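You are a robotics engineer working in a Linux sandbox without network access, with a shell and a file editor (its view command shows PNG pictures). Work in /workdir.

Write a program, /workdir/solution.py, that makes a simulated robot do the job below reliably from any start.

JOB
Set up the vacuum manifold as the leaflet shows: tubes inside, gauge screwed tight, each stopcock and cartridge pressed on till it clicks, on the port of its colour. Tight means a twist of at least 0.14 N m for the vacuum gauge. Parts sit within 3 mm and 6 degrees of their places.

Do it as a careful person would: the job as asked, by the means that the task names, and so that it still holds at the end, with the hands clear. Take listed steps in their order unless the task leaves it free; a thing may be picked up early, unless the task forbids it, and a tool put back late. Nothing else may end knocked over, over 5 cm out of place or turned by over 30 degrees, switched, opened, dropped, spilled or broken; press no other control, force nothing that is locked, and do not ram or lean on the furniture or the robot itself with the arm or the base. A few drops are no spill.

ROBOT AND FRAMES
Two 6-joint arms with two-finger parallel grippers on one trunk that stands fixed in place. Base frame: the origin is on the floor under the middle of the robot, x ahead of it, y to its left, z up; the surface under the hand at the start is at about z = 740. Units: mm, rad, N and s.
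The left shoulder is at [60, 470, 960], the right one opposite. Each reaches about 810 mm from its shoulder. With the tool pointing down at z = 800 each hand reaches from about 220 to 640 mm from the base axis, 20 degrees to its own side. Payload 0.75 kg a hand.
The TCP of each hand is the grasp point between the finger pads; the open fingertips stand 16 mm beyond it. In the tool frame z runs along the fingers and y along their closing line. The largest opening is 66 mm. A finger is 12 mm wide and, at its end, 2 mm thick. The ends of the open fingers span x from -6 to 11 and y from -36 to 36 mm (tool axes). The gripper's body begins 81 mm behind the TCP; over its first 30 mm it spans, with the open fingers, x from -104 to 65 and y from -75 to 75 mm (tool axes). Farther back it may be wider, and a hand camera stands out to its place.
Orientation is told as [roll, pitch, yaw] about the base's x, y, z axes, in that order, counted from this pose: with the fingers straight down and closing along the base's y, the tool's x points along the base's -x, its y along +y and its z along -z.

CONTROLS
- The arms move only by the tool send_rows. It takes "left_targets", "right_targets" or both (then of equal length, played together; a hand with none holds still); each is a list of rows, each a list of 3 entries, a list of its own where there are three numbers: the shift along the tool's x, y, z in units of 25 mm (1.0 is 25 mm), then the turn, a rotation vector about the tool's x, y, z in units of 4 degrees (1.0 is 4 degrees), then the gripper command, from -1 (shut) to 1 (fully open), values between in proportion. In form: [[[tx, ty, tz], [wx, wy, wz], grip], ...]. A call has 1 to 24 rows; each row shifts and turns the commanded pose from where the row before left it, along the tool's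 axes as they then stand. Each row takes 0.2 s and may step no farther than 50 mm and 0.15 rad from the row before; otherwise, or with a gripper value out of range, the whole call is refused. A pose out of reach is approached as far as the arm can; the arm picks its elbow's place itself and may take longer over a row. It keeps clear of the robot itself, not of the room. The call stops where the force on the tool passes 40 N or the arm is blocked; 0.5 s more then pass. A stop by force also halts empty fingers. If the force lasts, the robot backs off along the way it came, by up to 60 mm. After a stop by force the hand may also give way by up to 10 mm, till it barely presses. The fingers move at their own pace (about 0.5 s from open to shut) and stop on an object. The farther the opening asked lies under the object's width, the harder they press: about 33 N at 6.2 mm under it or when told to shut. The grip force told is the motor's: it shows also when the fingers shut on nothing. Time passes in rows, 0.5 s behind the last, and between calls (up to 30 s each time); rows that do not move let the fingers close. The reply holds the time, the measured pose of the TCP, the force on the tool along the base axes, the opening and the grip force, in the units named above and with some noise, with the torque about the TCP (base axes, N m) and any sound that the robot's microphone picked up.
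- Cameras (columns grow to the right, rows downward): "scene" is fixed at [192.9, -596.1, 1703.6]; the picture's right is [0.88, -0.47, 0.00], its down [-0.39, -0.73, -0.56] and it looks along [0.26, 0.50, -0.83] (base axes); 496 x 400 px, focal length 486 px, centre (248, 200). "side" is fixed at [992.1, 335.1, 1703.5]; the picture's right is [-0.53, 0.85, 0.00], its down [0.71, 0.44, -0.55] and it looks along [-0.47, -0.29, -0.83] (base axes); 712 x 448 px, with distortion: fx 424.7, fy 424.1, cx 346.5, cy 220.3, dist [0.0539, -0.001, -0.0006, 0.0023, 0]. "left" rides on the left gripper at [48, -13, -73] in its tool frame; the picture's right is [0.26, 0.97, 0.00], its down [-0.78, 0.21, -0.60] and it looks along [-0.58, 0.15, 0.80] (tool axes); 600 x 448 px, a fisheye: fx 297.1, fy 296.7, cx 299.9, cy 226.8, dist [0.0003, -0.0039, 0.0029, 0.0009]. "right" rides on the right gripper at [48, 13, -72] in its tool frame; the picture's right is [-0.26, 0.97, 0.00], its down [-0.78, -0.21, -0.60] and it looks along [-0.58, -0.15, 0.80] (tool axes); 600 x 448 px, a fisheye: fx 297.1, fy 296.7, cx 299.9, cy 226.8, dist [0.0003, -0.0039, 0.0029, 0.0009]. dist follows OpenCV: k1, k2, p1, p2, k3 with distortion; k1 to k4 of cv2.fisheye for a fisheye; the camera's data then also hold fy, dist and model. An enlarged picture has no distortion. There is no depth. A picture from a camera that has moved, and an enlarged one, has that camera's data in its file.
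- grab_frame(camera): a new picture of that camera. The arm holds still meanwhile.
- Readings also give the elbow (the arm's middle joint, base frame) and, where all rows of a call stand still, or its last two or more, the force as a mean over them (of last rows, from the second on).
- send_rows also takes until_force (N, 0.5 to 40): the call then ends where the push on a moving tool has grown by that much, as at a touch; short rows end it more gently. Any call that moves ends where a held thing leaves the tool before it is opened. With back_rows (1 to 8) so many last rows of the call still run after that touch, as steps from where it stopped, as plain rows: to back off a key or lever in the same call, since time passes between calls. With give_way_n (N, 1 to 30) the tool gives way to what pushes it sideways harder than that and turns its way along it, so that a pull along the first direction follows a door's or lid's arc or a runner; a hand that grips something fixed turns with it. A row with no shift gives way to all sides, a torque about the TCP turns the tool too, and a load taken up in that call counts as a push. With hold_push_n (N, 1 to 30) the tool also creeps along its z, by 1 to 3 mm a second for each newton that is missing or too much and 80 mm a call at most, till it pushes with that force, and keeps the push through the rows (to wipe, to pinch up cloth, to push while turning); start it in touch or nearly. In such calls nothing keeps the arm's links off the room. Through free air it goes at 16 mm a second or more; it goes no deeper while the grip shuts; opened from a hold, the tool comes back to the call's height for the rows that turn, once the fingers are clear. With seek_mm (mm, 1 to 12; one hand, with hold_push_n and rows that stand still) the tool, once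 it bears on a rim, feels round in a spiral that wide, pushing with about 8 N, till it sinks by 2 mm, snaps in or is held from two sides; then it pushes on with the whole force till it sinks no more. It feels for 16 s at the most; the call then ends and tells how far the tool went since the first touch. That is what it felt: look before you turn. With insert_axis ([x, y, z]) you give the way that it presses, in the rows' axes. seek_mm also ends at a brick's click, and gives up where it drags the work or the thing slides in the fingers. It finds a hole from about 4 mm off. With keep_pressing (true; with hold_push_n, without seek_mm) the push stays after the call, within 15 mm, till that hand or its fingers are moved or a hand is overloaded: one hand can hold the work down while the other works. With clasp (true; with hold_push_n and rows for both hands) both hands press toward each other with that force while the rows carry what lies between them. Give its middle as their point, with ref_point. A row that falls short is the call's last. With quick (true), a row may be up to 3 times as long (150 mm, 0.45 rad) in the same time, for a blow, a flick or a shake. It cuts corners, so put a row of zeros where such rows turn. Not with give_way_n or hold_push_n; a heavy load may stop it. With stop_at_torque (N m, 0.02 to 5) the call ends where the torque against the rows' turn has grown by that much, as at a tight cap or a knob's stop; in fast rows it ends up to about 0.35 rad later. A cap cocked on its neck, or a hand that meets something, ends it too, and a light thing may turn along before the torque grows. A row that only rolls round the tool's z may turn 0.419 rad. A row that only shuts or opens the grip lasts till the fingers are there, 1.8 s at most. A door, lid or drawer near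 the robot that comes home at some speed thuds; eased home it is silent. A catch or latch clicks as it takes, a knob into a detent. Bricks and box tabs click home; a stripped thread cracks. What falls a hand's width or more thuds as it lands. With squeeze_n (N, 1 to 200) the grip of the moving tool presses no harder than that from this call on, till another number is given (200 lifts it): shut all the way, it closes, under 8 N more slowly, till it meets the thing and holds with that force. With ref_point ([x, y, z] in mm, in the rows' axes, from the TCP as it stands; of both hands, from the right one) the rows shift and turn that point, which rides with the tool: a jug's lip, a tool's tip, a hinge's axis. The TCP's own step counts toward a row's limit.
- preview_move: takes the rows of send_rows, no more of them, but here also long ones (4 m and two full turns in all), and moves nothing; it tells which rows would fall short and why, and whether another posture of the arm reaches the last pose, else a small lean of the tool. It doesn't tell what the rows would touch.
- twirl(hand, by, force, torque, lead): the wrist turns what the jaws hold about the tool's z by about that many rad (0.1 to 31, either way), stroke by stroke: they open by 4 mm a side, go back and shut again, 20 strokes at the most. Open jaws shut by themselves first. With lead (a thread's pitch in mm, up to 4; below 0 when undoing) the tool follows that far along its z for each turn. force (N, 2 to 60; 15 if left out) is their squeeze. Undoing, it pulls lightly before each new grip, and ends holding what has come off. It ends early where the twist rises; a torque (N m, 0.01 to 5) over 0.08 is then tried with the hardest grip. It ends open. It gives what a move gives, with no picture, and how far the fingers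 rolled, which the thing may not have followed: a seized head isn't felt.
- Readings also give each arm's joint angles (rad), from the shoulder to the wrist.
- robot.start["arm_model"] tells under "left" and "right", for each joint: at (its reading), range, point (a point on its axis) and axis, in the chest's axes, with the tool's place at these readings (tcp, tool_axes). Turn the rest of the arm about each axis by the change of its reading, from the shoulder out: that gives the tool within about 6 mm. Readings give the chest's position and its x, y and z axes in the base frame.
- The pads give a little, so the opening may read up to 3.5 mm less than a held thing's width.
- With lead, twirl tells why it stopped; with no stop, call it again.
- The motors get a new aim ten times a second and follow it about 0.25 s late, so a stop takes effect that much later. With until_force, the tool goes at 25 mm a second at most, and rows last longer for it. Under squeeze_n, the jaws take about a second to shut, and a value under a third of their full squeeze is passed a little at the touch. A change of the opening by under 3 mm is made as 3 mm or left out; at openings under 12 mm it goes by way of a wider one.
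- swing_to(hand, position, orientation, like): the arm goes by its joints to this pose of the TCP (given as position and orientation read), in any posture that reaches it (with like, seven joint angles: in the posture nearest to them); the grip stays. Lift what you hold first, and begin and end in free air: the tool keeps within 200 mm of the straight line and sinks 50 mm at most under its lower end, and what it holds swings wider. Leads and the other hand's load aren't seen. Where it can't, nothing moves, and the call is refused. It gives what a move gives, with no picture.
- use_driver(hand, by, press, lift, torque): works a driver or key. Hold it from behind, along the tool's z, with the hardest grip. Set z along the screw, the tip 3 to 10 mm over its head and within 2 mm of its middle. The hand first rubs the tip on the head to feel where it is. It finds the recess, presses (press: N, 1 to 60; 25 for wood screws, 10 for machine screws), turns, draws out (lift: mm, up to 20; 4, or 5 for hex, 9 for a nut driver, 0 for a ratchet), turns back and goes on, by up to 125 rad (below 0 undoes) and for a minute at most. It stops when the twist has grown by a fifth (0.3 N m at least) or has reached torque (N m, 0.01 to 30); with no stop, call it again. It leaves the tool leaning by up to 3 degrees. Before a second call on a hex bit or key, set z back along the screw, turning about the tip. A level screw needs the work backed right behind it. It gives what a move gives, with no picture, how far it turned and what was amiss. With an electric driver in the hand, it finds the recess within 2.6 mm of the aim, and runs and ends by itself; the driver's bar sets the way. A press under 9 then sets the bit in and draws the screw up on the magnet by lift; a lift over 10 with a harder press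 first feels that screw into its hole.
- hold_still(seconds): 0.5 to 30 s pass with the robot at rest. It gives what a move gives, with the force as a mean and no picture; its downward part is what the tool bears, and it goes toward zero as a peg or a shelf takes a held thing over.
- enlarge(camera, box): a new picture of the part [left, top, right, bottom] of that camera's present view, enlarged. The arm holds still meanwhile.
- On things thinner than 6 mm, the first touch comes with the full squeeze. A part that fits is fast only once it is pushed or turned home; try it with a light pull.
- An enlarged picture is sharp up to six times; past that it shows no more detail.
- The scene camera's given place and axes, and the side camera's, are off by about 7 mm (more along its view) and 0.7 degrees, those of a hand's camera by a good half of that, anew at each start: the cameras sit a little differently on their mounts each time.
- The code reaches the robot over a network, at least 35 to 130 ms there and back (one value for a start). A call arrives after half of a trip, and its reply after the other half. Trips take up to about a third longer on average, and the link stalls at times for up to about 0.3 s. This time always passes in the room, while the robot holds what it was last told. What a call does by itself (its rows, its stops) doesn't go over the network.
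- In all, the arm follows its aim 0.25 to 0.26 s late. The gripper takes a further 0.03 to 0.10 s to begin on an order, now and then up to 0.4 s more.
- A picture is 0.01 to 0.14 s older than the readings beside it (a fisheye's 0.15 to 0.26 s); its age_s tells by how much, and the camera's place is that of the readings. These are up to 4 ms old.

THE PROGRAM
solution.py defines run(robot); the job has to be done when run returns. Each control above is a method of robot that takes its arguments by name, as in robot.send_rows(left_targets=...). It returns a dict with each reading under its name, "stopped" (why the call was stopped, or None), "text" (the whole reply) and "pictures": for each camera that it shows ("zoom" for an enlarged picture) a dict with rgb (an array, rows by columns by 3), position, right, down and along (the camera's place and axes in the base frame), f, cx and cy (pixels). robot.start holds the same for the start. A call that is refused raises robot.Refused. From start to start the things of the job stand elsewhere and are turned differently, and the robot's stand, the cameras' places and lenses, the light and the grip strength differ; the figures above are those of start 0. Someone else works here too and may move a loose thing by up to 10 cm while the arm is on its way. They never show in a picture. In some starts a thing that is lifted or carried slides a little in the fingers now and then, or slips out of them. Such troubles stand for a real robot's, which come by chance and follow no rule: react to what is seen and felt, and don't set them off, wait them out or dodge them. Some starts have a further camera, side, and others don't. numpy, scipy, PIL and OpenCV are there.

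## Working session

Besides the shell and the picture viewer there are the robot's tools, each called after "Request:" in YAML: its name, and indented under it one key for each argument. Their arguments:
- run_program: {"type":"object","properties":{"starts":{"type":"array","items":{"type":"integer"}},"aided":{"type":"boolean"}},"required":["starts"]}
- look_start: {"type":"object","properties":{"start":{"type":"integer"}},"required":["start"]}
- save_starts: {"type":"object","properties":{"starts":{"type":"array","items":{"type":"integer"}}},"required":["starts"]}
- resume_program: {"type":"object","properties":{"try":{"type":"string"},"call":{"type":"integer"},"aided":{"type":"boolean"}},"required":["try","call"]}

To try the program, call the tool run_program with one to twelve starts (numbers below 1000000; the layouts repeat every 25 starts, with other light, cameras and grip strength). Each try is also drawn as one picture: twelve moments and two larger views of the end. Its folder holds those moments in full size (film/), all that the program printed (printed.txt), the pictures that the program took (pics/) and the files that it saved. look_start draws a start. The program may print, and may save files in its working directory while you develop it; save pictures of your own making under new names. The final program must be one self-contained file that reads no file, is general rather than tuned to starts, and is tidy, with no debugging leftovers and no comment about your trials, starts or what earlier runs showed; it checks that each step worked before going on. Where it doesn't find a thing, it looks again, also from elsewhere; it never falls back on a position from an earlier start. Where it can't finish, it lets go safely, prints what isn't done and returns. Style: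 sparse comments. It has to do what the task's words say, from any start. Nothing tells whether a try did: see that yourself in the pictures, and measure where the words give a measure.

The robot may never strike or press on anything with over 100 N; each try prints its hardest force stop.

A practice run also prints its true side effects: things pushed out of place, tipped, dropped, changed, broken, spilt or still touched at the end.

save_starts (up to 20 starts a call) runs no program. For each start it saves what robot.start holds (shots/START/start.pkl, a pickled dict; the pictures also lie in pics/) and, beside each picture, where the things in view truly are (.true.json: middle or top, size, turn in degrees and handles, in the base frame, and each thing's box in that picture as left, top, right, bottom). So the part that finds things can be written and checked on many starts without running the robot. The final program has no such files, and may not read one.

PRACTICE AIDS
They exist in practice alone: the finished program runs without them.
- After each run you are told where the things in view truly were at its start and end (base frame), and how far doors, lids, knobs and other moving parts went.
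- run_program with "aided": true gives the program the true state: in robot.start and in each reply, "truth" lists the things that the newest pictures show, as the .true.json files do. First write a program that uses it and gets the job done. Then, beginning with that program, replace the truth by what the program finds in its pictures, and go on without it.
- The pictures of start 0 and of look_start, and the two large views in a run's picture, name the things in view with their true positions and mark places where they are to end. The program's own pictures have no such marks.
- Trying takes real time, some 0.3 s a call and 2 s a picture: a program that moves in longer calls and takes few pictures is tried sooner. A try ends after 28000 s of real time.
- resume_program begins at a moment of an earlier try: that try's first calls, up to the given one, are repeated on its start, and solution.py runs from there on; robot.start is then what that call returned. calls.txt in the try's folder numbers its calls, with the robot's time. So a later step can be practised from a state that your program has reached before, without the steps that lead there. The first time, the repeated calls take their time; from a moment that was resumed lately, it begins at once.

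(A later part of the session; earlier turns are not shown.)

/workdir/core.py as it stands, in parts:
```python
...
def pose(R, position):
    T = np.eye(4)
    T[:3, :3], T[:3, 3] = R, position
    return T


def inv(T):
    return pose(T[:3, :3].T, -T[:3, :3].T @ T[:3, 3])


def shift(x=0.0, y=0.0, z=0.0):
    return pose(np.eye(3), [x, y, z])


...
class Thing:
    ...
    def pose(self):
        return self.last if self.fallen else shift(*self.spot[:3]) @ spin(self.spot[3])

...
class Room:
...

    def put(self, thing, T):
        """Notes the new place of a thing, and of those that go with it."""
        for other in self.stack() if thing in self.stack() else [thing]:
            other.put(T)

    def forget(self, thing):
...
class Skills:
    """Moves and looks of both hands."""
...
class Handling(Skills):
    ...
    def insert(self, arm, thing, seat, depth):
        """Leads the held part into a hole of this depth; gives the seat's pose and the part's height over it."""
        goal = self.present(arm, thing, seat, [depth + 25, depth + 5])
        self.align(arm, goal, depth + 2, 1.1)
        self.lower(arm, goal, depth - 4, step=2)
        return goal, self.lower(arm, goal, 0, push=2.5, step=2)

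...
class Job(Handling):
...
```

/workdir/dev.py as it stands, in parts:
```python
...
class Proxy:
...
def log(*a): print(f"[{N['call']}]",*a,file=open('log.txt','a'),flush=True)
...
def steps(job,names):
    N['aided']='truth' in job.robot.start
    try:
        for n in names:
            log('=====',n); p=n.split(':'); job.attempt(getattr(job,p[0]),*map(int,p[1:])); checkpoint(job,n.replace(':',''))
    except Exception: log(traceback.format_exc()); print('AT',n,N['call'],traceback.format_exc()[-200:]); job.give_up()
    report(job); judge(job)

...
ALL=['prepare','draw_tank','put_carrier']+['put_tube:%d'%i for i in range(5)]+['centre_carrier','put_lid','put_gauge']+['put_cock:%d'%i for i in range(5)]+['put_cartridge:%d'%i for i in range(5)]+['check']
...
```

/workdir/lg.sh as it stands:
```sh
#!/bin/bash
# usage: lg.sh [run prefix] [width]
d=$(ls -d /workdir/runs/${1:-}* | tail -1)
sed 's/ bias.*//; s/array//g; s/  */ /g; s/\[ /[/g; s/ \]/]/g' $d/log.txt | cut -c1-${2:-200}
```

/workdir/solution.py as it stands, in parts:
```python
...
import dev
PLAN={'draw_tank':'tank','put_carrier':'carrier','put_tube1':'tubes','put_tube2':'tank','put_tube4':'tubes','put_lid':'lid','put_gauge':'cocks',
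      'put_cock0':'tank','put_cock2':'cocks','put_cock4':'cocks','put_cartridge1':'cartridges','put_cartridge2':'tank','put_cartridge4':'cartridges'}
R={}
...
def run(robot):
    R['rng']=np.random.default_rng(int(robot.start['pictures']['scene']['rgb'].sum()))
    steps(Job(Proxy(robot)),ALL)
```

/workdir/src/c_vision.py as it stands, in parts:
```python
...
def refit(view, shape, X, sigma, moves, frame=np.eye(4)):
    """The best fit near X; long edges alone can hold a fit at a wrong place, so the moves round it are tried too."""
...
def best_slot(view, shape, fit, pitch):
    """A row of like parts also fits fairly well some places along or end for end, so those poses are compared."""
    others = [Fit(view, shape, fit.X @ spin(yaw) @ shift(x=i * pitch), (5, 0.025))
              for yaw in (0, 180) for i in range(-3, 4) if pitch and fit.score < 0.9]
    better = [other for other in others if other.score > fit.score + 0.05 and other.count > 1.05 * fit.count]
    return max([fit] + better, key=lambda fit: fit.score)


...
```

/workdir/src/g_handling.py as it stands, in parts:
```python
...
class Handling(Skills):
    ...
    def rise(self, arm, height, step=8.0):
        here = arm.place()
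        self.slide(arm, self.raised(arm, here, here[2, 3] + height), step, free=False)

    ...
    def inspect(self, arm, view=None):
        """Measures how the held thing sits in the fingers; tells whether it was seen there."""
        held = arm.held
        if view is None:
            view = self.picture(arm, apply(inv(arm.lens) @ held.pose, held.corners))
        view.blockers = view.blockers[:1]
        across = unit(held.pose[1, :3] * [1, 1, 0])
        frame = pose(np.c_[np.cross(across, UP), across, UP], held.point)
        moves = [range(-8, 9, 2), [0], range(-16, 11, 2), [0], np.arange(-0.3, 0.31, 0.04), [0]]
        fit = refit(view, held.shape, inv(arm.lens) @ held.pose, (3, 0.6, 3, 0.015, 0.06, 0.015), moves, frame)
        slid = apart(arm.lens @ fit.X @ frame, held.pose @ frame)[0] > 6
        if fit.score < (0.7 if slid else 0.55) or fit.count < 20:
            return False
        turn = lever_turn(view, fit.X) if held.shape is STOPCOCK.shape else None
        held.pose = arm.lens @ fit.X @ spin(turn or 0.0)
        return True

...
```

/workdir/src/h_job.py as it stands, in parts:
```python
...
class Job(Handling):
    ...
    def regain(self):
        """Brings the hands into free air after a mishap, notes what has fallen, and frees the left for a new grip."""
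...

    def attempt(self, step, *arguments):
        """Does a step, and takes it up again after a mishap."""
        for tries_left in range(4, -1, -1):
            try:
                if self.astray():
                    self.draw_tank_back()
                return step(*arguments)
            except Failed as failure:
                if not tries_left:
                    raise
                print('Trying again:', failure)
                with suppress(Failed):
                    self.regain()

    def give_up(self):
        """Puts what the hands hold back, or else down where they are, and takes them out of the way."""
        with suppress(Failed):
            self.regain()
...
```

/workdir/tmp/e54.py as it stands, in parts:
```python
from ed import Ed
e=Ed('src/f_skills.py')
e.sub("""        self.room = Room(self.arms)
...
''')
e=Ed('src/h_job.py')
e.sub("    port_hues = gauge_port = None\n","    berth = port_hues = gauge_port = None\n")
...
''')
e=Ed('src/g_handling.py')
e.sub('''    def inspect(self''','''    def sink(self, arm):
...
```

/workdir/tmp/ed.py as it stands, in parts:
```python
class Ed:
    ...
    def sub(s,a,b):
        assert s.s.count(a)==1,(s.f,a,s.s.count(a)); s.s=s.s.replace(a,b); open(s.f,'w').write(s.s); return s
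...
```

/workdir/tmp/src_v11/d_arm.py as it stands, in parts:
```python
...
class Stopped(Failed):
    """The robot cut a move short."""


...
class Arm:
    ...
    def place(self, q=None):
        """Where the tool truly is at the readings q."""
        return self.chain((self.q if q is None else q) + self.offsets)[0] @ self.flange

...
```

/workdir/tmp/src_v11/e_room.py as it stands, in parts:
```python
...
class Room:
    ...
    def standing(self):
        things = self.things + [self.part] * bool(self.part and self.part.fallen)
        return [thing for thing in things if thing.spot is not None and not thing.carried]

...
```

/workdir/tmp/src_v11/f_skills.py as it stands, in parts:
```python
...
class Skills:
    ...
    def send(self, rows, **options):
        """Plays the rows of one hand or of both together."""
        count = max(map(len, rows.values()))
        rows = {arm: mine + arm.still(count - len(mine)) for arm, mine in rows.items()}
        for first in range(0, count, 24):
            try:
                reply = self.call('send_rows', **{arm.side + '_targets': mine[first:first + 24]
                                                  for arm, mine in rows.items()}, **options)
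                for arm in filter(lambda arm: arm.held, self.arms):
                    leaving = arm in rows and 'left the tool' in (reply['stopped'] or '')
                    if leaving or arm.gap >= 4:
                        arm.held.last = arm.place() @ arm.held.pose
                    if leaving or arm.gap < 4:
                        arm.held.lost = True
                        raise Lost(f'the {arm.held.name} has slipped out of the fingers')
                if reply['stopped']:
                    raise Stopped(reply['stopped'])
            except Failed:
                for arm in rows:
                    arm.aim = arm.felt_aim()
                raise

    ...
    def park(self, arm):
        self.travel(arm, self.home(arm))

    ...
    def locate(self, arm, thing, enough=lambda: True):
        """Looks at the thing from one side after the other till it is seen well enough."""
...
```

```bash
cd /workdir && cp -r src tmp/src_v11b && cat > tmp/e1.py <<'EOF'
from ed import Ed
Ed('src/c_vision.py').sub('''    return max([fit] + better, key=lambda fit: fit.score)
''','''    return best_slot(view, shape, max(better, key=lambda fit: fit.score), pitch) if better else fit
''')
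Ed('src/g_handling.py').sub('''        moves = [range(-8, 9, 2), [0], range(-16, 11, 2), [0], np.arange(-0.3, 0.31, 0.04), [0]]
        fit = refit(view, held.shape, inv(arm.lens) @ held.pose, (3, 0.6, 3, 0.015, 0.06, 0.015), moves, frame)
''','''        X, swings = inv(arm.lens) @ held.pose, np.arange(-0.3, 0.31, 0.04)
        moves = [range(-8, 9, 2), [0], range(-16, 11, 2), [0], swings, [0]]
        fit = refit(view, held.shape, X, (3, 0.6, 3, 0.015, 0.06, 0.015), moves, frame)
        if fit.score < 0.75 and held.thing is self.room.carrier:
            # The carrier can also spin on its round knob.
            moves = [(-4, 0, 4), [0], range(-12, 9, 4), [0], swings, np.arange(-0.35, 0.36, 0.035)]
            spun = refit(view, held.shape, X, (3, 0.6, 3, 0.03, 0.06, 0.06), moves, frame)
            fit = spun if spun.score > fit.score + 0.05 else fit
''')
Ed('src/d_arm.py').sub('''    """The robot cut a move short."""
''','''    """The robot cut a move of this arm short."""

    def __init__(self, reason, arm):
        super().__init__(reason)
        self.arm, self.place = arm, arm.place()[:2, 3]
''')
Ed('src/f_skills.py').sub('''raise Stopped(reply['stopped'])''','''raise Stopped(reply['stopped'], next(iter(rows)))''')
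Ed('src/h_job.py').sub('''    def attempt(self, step, *arguments):''','''    def look_round(self, arm, place):
        """After a knock at this place, looks whether the things there have been moved, the tallest first."""
        stack = self.room.stack()
        things = stack[-1:] + [thing for thing in self.room.standing() if thing not in stack and not thing.fallen]
        self.park(self.left if arm is self.right else self.right)
        self.rise(arm, 60)
        for thing in things:
            if np.linalg.norm(thing.spot[:2] - place) < 300:
                with suppress(Failed):
                    self.locate(arm, thing)
        self.park(arm)

    def attempt(self, step, *arguments):''')
Ed('src/h_job.py').sub('''                with suppress(Failed):
                    self.regain()

    def give_up''','''                with suppress(Failed):
                    self.regain()
                    if isinstance(failure, Stopped) and not (self.right.held and self.right.held.fast):
                        self.look_round(failure.arm, failure.place)

    def give_up''')
EOF
PYTHONPATH=tmp python3 tmp/e1.py && grep -n "Stopped" src/*.py dev.py | cut -c1-140; grep -n "def record" -A5 src/e_room.py
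```

```text
src/d_arm.py:13:class Stopped(Failed):
src/f_skills.py:42:                    raise Stopped(reply['stopped'], next(iter(rows)))
src/g_handling.py:149:        with suppress(Stopped):
src/h_job.py:101:            with suppress(Stopped):
src/h_job.py:360:        with suppress(Stopped):
src/h_job.py:447:            with suppress(Stopped):
src/h_job.py:456:            with suppress(Stopped):
src/h_job.py:542:                    if isinstance(failure, Stopped) and not (self.right.held and self.right.held.fast):
src/h_job.py:578:            print(f'Stopped: {failure}. Not done:', ', '.join(name for name, *_ in steps[i:]))
144:    def record(self, arm, thing, fit):
145-        spread = np.linalg.inv(fit.info + np.diag([1e-4] * 3 + [1] * 3)) + np.diag([1.0] * 3 + [0.003 ** 2] * 3)
146-        self.sightings = self.sightings[-89:] + [(arm, arm.q.copy(), thing.spot, fit.X, np.linalg.inv(spread))]
147-        self.calibrate()
148-
149-    def calibrate(self):
```

```bash
cd /workdir && cat > tmp/e2.py <<'EOF'
from ed import Ed
Ed('src/e_room.py').sub('''    def put(self, thing, T):
        """Notes the new place of a thing, and of those that go with it."""
        for other in self.stack() if thing in self.stack() else [thing]:
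            other.put(T)
''','''    def group(self, thing):
        """The thing and those that go with it when it is moved."""
        return self.stack() if thing in self.stack() else [thing]

    def put(self, thing, T):
        for other in self.group(thing):
            other.put(T)
''')
Ed('src/e_room.py').sub('''        self.calibrate()

    def calibrate(self):''','''        self.calibrate()
        for other in self.group(thing):
            if np.linalg.norm(other.spot[:2] - thing.spot[:2]) > 12:
                other.put(thing.pose)

    def calibrate(self):''')
EOF
PYTHONPATH=tmp python3 tmp/e2.py && ./build.sh && wc -l core.py && cat tmp/devsol.py && cat build.sh && sed -n 150,220p dev.py
```

```text
2041 core.py
import sys; sys.path.insert(0,'/workdir')
from dev import *
def run(robot):
    N['dump']=1
    steps(Job(Proxy(robot)),ALL)
#!/bin/bash
cd /workdir && cat src/[a-z]_*.py > core.py && python3 -m pyflakes core.py 2>/dev/null; python3 -c "import core"
    pickle.dump((pic,v.camera,v.blockers[:1],f.X,{k:p[1] for k,p in parts.items()}),open(f"pk/{N['call']:03d}_{name.replace(' ','_')}.pkl",'wb'))
wrapm(Job,'press',lambda s,r,t,goal,*a:log('press',s.right.held.fast,'h %.1f'%s.height_over(s.right,goal),frc(s.right)))
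ALL=['prepare','draw_tank','put_carrier']+['put_tube:%d'%i for i in range(5)]+['centre_carrier','put_lid','put_gauge']+['put_cock:%d'%i for i in range(5)]+['put_cartridge:%d'%i for i in range(5)]+['check']

wrapm(Job,'dip_in',lambda s,r,t,rim,dip:log('dip_in',r,untwist(inv(rim)@s.left.place()@s.left.held.pose)*[1,1,1,57,57,57]))
def truth(robot):
    out={}
    for c in ('scene','side','right','left'):
        try: t=robot.grab_frame(camera=c).get('truth',[])
        except Exception: continue
        for x in t: out[x['name']+(str(x['centre']) if x['name']=='collection tube' else '')]=x
    return out
def judge(job):
    t=truth(job.robot)
    if 'manifold tank' not in t: return
    k=t['manifold tank']; yaw=k['yaw'] if abs(wrap(k['yaw']+90))<90 else k['yaw']+180
    T=inv(shift(*k['centre'][:2],740)@spin(yaw)); bad=[]; worst=[0,0]
    want={'tube carrier':(0,0,54),'manifold lid':(0,0,115.5),'vacuum gauge':(100,-15,151)}
    for c,p in zip(('red','yellow','green','blue','purple'),PORTS):
        want[c+' stopcock']=(p[0]+2,p[1],147.5); want[c+' cartridge']=(*p,193.5)
    tubes=sorted([n for n in t if n.startswith('collection')],key=lambda n:apply(T,t[n]['centre'])[0])
    for n,p in zip(tubes,PORTS): want[n]=(*p,54.5)
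    if len(tubes)<5: bad.append('%d tubes seen'%len(tubes))
    yaws=[]
    for n,p in want.items():
        if n not in t: bad.append(n+' unseen'); continue
        d=apply(T,t[n]['centre'])-p; a=max(t[n]['tilt'],abs(wrap(t[n]['yaw']-yaw)) if 'stopcock' in n or n in('tube carrier','manifold lid') else 0)
        if 'stopcock' in n: yaws.append(wrap(t[n]['yaw']-yaw))
        log('judge',n,d,a)
        worst=[max(worst[0],np.linalg.norm(d)),max(worst[1],a)]
        if np.linalg.norm(d)>3.5 or a>5: bad.append(n[:18])
    print('JUDGE','OK' if not bad else ('BAD',len(bad),bad[:5]),'worst %.1f mm %d deg'%tuple(worst),'yaws',yaws,'calls',N['call'])

# ---- practice drops: opens the fingers on purpose to exercise the recovery
DROPS={}
_s3=Skills.send
def s3(s,rows,**k):
    for a in rows:
        plan=DROPS.get(a.held.name) if a.held and a.grip==0 and a.held.thing.carried and not a.held.fast and not (a.held.thing.fallen and not N.get('again')) else None
        if plan:
            if plan[0]<len(rows[a]) and len(rows)==1:
                n=max(plan.pop(0),1); r=rows[a][:n]; g=2*min(a.gap+8,66)/66-1
                for i in range(0,n,22): s.call('send_rows',**{a.side+'_targets':r[i:i+22]+([[[0,0,0],[0,0,0],g]]*2 if i+22>=n else [])})
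                s.call('send_rows',**{a.side+'_targets':[[[0,0,0],[0,0,0],g]]*3+[[[0,0,0],[0,0,0],-1]]*(4 if a.gap<0 else 0)})
                a.aim=a.felt_aim(); a.held.last=a.place()@a.held.pose; a.held.lost=True; a.grip=min(a.gap,66)
                log('DROP',a.held.name,a.held.last[:3,3]); raise Lost('test drop')
            plan[0]-=len(rows[a])
    _s3(s,rows,**k)
Skills.send=s3
def pinfo(thing,T): return '%s lean %.0f yaw %.0f'%((T@thing.middle)[:3,3],lean_of(T),yaw_of(T))
_ff=Skills.fit_fallen
def ff2(s,view,thing,groups,sigma):
    t=time.process_time(); r=_ff(s,view,thing,groups,sigma); t=time.process_time()-t
    n=sum(map(len,groups)); N['last']=r[0] if r else N['fits'][-1]
    log('fit_fallen',thing.name,n,pinfo(thing,view.camera@r[0].X) if r else None,' '.join('%.2f/%d/%.1f/%.0f'%(f.score,f.count,f.share,lean_of(view.camera@f.X)) for f in r[:3]),'%.1fs'%t)
    if r: save('fallen%d'%n,overlay(view,thing.body,r[0].X))
    os.makedirs('pk',exist_ok=True); pickle.dump((view,thing,[np.array(p,np.float32) for p in groups]),open(f"pk/{N['call']:03d}_fallen.pkl",'wb'))
    return r
Skills.fit_fallen=ff2
def a_stands(s,r,t,rack,key):
    f=N['last']; log('stands_in',key,r,'%.2f/%d/%.1f'%(f.score,f.count,f.share),untwist(inv(f.X0)@f.X)*[1,1,1,57,57,57]); save('slot',overlay(f.view,f.shape,f.X))
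wrapm(Handling,'stands_in',a_stands)
wrapm(Handling,'righting',lambda s,r,t,part,*a:log('righting','tool lean %.0f -> %.0f'%(180-lean_of(part.pose@r[0]),180-lean_of(r[1]@r[0])),pinfo(part,r[1]),r[2],'%.1fs'%t))
```

```bash
cd /workdir && cat > tmp/knocksol.py <<'EOF'
import sys; sys.path.insert(0,'/workdir')
from dev import *
import dev
PLAN={'draw_tank':'tank','put_carrier':'carrier','put_tube1':'tubes','put_tube2':'tank','put_tube4':'tubes','put_lid':'lid','put_gauge':'cocks',
      'put_cock0':'tank','put_cock2':'cocks','put_cock4':'cocks','put_cartridge1':'cartridges','put_cartridge2':'tank','put_cartridge4':'cartridges'}
KNOCK=['draw_tank','put_carrier','put_tube3','put_lid','put_gauge','put_cock1','put_cartridge3']
R={'left':None}
_att=Job.attempt
def keyof(job,step,a,keys):
    return next((k for k in keys if k.rstrip('01234')+''.join(map(str,a))==k and getattr(job,k.rstrip('01234'))==step),None)
def attempt(job,step,*a):
    room=job.room
    key=keyof(job,step,a,PLAN)
    if key:
        t=getattr(room,PLAN[key]); rng=R['rng']
        k=rng.choice([-2,-1,1,2]); d=k*(t.pitch or 35)+rng.uniform(-5,5)
        log('SHIFT',t.name,round(d)); room.put(t,t.pose@shift(x=d))
        if t is room.tank and job.berth is not None: job.berth=t.pose
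    R['left']=int(R['rng2'].integers(1,16)) if keyof(job,step,a,KNOCK) else None
    return _att(job,step,*a)
Job.attempt=attempt
_f=Skills.follow
def follow(s,arm,*a,**k):
    _f(s,arm,*a,**k)
    if R['left'] is not None:
        R['left']-=1
        if R['left']<=0:
            R['left']=None; log('KNOCK',arm.side,arm.place()[:3,3],arm.held and arm.held.name); raise Stopped('fake knock',arm)
Skills.follow=follow
_lr=Job.look_round
def lr(s,*a):
    log('LOOK_ROUND'); _lr(s,*a); log('LOOK_ROUND done')
Job.look_round=lr
def run(robot):
    seed=int(robot.start['pictures']['scene']['rgb'].sum())
    R['rng']=np.random.default_rng(seed); R['rng2']=np.random.default_rng(seed+1)
    steps(Job(Proxy(robot)),ALL)
EOF
cp tmp/knocksol.py solution.py; rm -rf runs/05[0-9]*/pics runs/05[0-9]*/pk
```

```text
(no output)
```

Request:
run_program:
  starts: [127,139,158,145]
  aided: true

```text
start 127: the program ran to its end; ended at 1855 s after 829 calls; force stops 0; side effects: none; picture: runs/066_start127/film.png
truly, at the start (base frame, mm): manifold tank middle [473.0, 26.0, 793.0], turned -81.0 degrees; tube carrier middle [389.0, 352.0, 786.0], turned -68.0 degrees; manifold lid middle [635.0, 360.0, 763.0], turned -90.0 degrees; collection tube middle [690.0, -227.0, 787.0], turned -101.0 degrees; collection tube middle [682.0, -266.0, 787.0], turned -101.0 degrees; collection tube middle [674.0, -306.0, 787.0], turned -101.0 degrees; collection tube middle [666.0, -345.0, 787.0], turned -101.0 degrees; collection tube middle [658.0, -384.0, 787.0], turned -101.0 degrees; red stopcock middle [396.0, -243.0, 764.0], turned -79.0 degrees; red cartridge middle [575.0, -374.0, 782.0], turned -85.0 degrees; yellow stopcock middle [411.0, -321.0, 764.0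], turned -79.0 degrees; yellow cartridge middle [566.0, -255.0, 782.0], turned -85.0 degrees; green stopcock middle [381.0, -164.0, 764.0], turned -79.0 degrees; green cartridge middle [579.0, -414.0, 782.0], turned -85.0 degrees; blue stopcock middle [388.0, -204.0, 764.0], turned -79.0 degrees; blue cartridge middle [572.0, -334.0, 782.0], turned -85.0 degrees
truly, at the end (base frame, mm): manifold tank middle [338.0, 22.0, 793.0], turned -74.0 degrees; tube carrier middle [339.0, 22.0, 794.0], turned -74.0 degrees; manifold lid middle [338.0, 21.0, 855.0], turned -74.0 degrees; collection tube middle [298.0, 114.0, 794.0], turned -25.0 degrees; red stopcock middle [296.0, 112.0, 887.0], turned -75.0 degrees; red cartridge middle [296.0, 113.0, 933.0], turned -115.0 degrees; yellow stopcock middle [306.0, 78.0, 887.0], turned -76.0 degrees; yellow cartridge middle [305.0, 80.0, 933.0], turned 5.0 degrees; green stopcock middle [315.0, 44.0, 887.0], turned -74.0 degrees; green cartridge middle [315.0, 46.0, 933.0], turned 5.0 degrees; blue stopcock middle [325.0, 11.0, 887.0], turned -75.0 degrees; blue cartridge middle [324.0, 12.0, 933.0], turned -63.0 degrees; purple stopcock middle [334.0, -23.0, 887.0], turned -75.0 degrees; purple cartridge middle [334.0, -21.0, 933.0], turned -11.0 degrees; vacuum gauge middle [350.0, -79.0, 891.0], turned 114.0 degrees; valve holder middle [402.0, -273.0, 748.0], turned -79.0 degrees
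Trying again: fake knock
Trying again: fake knock
Trying again: fake knock
Trying again: fake knock
Trying again: fake knock
Trying again: fake knock
JUDGE ('BAD', 1, ['1 tubes seen']) worst 2.0 mm 2 deg yaws [-1.0, -2.0, 0.0, -1.0, -1.0] calls 829

start 139: the program ran to its end; ended at 2177 s after 1014 calls; force stops 0; side effects: none; picture: runs/066_start139/film.png
truly, at the start (base frame, mm): manifold tank middle [498.0, 0.0, 793.0], turned -87.0 degrees; tube carrier middle [403.0, 314.0, 786.0], turned -114.0 degrees; manifold lid middle [628.0, 343.0, 763.0], turned -89.0 degrees; collection tube middle [656.0, -163.0, 787.0], turned -97.0 degrees; collection tube middle [652.0, -203.0, 787.0], turned -97.0 degrees; collection tube middle [647.0, -243.0, 787.0], turned -97.0 degrees; collection tube middle [643.0, -283.0, 787.0], turned -97.0 degrees; collection tube middle [638.0, -322.0, 787.0], turned -97.0 degrees; red stopcock middle [356.0, -253.0, 764.0], turned -68.0 degrees; red cartridge middle [558.0, -309.0, 782.0], turned -97.0 degrees; yellow stopcock middle [386.0, -327.0, 764.0], turned -68.0 degrees; yellow cartridge middle [572.0, -190.0, 782.0], turned -97.0 degrees; green stopcock middle [326.0, -179.0, 764.0], turned -68.0 degrees; green cartridge middle [553.0, -349.0, 782.0], turned -97.0 degrees; blue stopcock middle [341.0, -216.0, 764.0], turned -68.0 degrees; blue cartridge middle [563.0, -270.0, 782.0], turned -97.0 degrees
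truly, at the end (base frame, mm): manifold tank middle [299.0, 9.0, 793.0], turned -85.0 degrees; tube carrier middle [300.0, 9.0, 794.0], turned -85.0 degrees; manifold lid middle [300.0, 10.0, 855.0], turned -85.0 degrees; collection tube middle [280.0, 73.0, 794.0], turned -13.0 degrees; collection tube middle [276.0, 108.0, 794.0], turned -6.0 degrees; red stopcock middle [276.0, 107.0, 887.0], turned -86.0 degrees; red cartridge middle [276.0, 109.0, 934.0], turned -119.0 degrees; yellow stopcock middle [279.0, 72.0, 888.0], turned -93.0 degrees; yellow cartridge middle [177.0, 134.0, 749.0], turned -169.0 degrees; green stopcock middle [282.0, 37.0, 887.0], turned -85.0 degrees; green cartridge middle [282.0, 39.0, 933.0], turned -175.0 degrees; blue stopcock middle [285.0, 2.0, 887.0], turned -86.0 degrees; blue cartridge middle [285.0, 4.0, 933.0], turned -64.0 degrees; purple stopcock middle [288.0, -33.0, 887.0], turned -86.0 degrees; purple cartridge middle [288.0, -31.0, 933.0], turned -55.0 degrees; vacuum gauge middle [293.0, -91.0, 891.0], turned 123.0 degrees
Trying again: fake knock
Trying again: fake knock
Trying again: fake knock
Trying again: fake knock
Trying again: fake knock
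Trying again: fake knock
Trying again: fake knock
Trying again: the lid is not seen well
Trying again: the lid is not seen well
Trying again: the lid is not seen well
Trying again: the lid is not seen well
AT check 1002 ^^^^^^^^^^^^^^^^^^^^^^^^^^^^^^^^^^^^^^^^^^^^^^^^^^^^^^^^^^
  File "/workdir/core.py", line 1219, in locate
    raise Failed(f'the {thing.name} is not seen well')
core.Failed: the lid is not seen well

JUDGE ('BAD', 3, ['2 tubes seen', 'yellow stopcock', 'yellow cartridge']) worst 219.3 mm 88 deg yaws [-1.0, -8.0, 0.0, -1.0, -1.0] calls 1014

start 158: the program ran to its end; ended at 1789 s after 830 calls; force stops 0; side effects: none; picture: runs/066_start158/film.png
truly, at the start (base frame, mm): manifold tank middle [509.0, 68.0, 793.0], turned -61.0 degrees; tube carrier middle [480.0, 378.0, 786.0], turned -87.0 degrees; manifold lid middle [626.0, 365.0, 763.0], turned -91.0 degrees; collection tube middle [662.0, -187.0, 787.0], turned -94.0 degrees; collection tube middle [659.0, -227.0, 787.0], turned -94.0 degrees; collection tube middle [656.0, -267.0, 787.0], turned -94.0 degrees; collection tube middle [653.0, -307.0, 787.0], turned -94.0 degrees; collection tube middle [650.0, -347.0, 787.0], turned -94.0 degrees; red stopcock middle [424.0, -201.0, 764.0], turned -96.0 degrees; red cartridge middle [573.0, -328.0, 782.0], turned -81.0 degrees; yellow stopcock middle [416.0, -281.0, 764.0], turned -96.0 degrees; yellow cartridge middle [554.0, -209.0, 782.0], turned -81.0 degrees; green stopcock middle [433.0, -122.0, 764.0], turned -96.0 degrees; green cartridge middle [580.0, -367.0, 782.0], turned -81.0 degrees; blue stopcock middle [429.0, -162.0, 764.0], turned -96.0 degrees; blue cartridge middle [567.0, -288.0, 782.0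], turned -81.0 degrees
truly, at the end (base frame, mm): manifold tank middle [310.0, 24.0, 793.0], turned -85.0 degrees; tube carrier middle [310.0, 23.0, 794.0], turned -84.0 degrees; manifold lid middle [311.0, 23.0, 855.0], turned -85.0 degrees; collection tube middle [286.0, 121.0, 794.0], turned -30.0 degrees; red stopcock middle [287.0, 119.0, 887.0], turned -85.0 degrees; red cartridge middle [287.0, 121.0, 933.0], turned -117.0 degrees; yellow stopcock middle [290.0, 84.0, 887.0], turned -84.0 degrees; yellow cartridge middle [290.0, 86.0, 933.0], turned 2.0 degrees; green stopcock middle [294.0, 50.0, 887.0], turned -85.0 degrees; green cartridge middle [294.0, 51.0, 933.0], turned -23.0 degrees; blue stopcock middle [297.0, 15.0, 887.0], turned -84.0 degrees; blue cartridge middle [297.0, 17.0, 933.0], turned -63.0 degrees; purple stopcock middle [300.0, -20.0, 887.0], turned -85.0 degrees; purple cartridge middle [300.0, -18.0, 933.0], turned -13.0 degrees; vacuum gauge middle [306.0, -78.0, 891.0], turned 84.0 degrees; valve holder middle [418.0, -234.0, 748.0], turned -97.0 degrees
Trying again: fake knock
Trying again: fake knock
Trying again: fake knock
Trying again: fake knock
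Trying again: fake knock
Trying again: fake knock
JUDGE ('BAD', 1, ['1 tubes seen']) worst 2.5 mm 1 deg yaws [0.0, 1.0, 0.0, 1.0, 0.0] calls 830

start 145: the program ran to its end; ended at 1746 s after 827 calls; force stops 1, the hardest at 51 N; side effects: none; picture: runs/066_start145/film.png
truly, at the start (base frame, mm): manifold tank middle [525.0, 44.0, 793.0], turned -80.0 degrees; tube carrier middle [457.0, 372.0, 786.0], turned -106.0 degrees; manifold lid middle [635.0, 360.0, 763.0], turned -90.0 degrees; collection tube middle [677.0, -227.0, 787.0], turned -95.0 degrees; collection tube middle [674.0, -267.0, 787.0], turned -95.0 degrees; collection tube middle [671.0, -307.0, 787.0], turned -95.0 degrees; collection tube middle [668.0, -347.0, 787.0], turned -95.0 degrees; collection tube middle [665.0, -387.0, 787.0], turned -95.0 degrees; red stopcock middle [376.0, -268.0, 764.0], turned -85.0 degrees; red cartridge middle [556.0, -347.0, 782.0], turned -101.0 degrees; yellow stopcock middle [383.0, -347.0, 764.0], turned -85.0 degrees; yellow cartridge middle [578.0, -229.0, 782.0], turned -101.0 degrees; green stopcock middle [370.0, -188.0, 764.0], turned -85.0 degrees; green cartridge middle [548.0, -387.0, 782.0], turned -101.0 degrees; blue stopcock middle [373.0, -228.0, 764.0], turned -85.0 degrees; blue cartridge middle [563.0, -308.0, 782.0], turned -101.0 degrees
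truly, at the end (base frame, mm): manifold tank middle [335.0, 27.0, 793.0], turned -69.0 degrees; tube carrier middle [334.0, 28.0, 794.0], turned -69.0 degrees; manifold lid middle [334.0, 27.0, 855.0], turned -70.0 degrees; collection tube middle [284.0, 116.0, 794.0], turned -7.0 degrees; red stopcock middle [286.0, 114.0, 887.0], turned -70.0 degrees; red cartridge middle [285.0, 115.0, 933.0], turned -109.0 degrees; yellow stopcock middle [298.0, 81.0, 887.0], turned -70.0 degrees; yellow cartridge middle [298.0, 83.0, 933.0], turned -92.0 degrees; green stopcock middle [310.0, 48.0, 887.0], turned -70.0 degrees; green cartridge middle [310.0, 50.0, 933.0], turned -7.0 degrees; blue stopcock middle [323.0, 15.0, 887.0], turned -69.0 degrees; blue cartridge middle [322.0, 17.0, 933.0], turned -82.0 degrees; purple stopcock middle [335.0, -17.0, 887.0], turned -70.0 degrees; purple cartridge middle [334.0, -16.0, 933.0], turned -70.0 degrees; vacuum gauge middle [355.0, -72.0, 891.0], turned 102.0 degrees; valve holder middle [376.0, -298.0, 748.0], turned -86.0 degrees
Trying again: fake knock
Trying again: fake knock
Trying again: fake knock
Trying again: fake knock
Trying again: fake knock
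Trying again: fake knock
Trying again: stopped in row 6 (right hand): the force on the tool passed its limit at 51 N (the readings are from after the stop); the commanded pose is now the measured one
Trying again: fake knock
JUDGE ('BAD', 1, ['1 tubes seen']) worst 1.9 mm 1 deg yaws [-1.0, -1.0, -1.0, 0.0, -1.0] calls 827
```

```bash
cd /workdir && ./lg.sh 066_start139 190 > tmp/l.txt; grep -n "=====\|SHIFT\|KNOCK\|LOOK_ROUND\|RETRY\|SLOT" tmp/l.txt | sed -n '40,100p' | cut -c1-130
```

```text
425:[393] ===== put_gauge
426:[393] SHIFT stopcock rack 44
433:[400] SLOT switch 0.65 -> 0.91
435:[401] KNOCK right [311.8 -243. 927.7] None
436:[401] RETRY Stopped('fake knock')
441:[407] LOOK_ROUND
451:[416] LOOK_ROUND done
498:[470] ===== put_cock:0
499:[470] SHIFT tank 34
518:[486] SLOT switch 0.85 -> 0.92
521:[488] SLOT switch 0.54 -> 0.92
555:[514] ===== put_cock:1
577:[534] KNOCK right [285.9 70.1 906.1] stopcock
578:[534] RETRY Stopped('fake knock')
583:[540] LOOK_ROUND
589:[545] LOOK_ROUND done
609:[561] ===== put_cock:2
610:[561] SHIFT stopcock rack -38
622:[575] SLOT switch 0.63 -> 0.96
653:[600] ===== put_cock:3
687:[629] ===== put_cock:4
688:[629] SHIFT stopcock rack -42
730:[670] ===== put_cartridge:0
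769:[706] ===== put_cartridge:1
770:[706] SHIFT cartridge rack -85
774:[711] SLOT switch 0.55 -> 0.94
802:[735] ===== put_cartridge:2
803:[735] SHIFT tank -38
842:[774] SLOT switch 0.00 -> 0.23
848:[778] SLOT switch 0.38 -> 0.80
906:[838] ===== put_cartridge:3
917:[850] KNOCK right [562.4 -265.1 845.4] cartridge
918:[850] RETRY Stopped('fake knock')
923:[856] LOOK_ROUND
933:[865] LOOK_ROUND done
950:[880] ===== put_cartridge:4
951:[880] SHIFT cartridge rack 75
953:[883] SLOT switch 0.55 -> 0.99
982:[908] ===== check
997:[922] RETRY Failed('the lid is not seen well')
1016:[942] RETRY Failed('the lid is not seen well')
1035:[962] RETRY Failed('the lid is not seen well')
1054:[982] RETRY Failed('the lid is not seen well')
1075: log('=====',n); p=n.split(':'); job.attempt(getattr(job,p[0]),*map(int,p[1:])); checkpoint(job,n.replace(':',''))
1093:[1002] RETRY Failed('the lid is not seen well')
```

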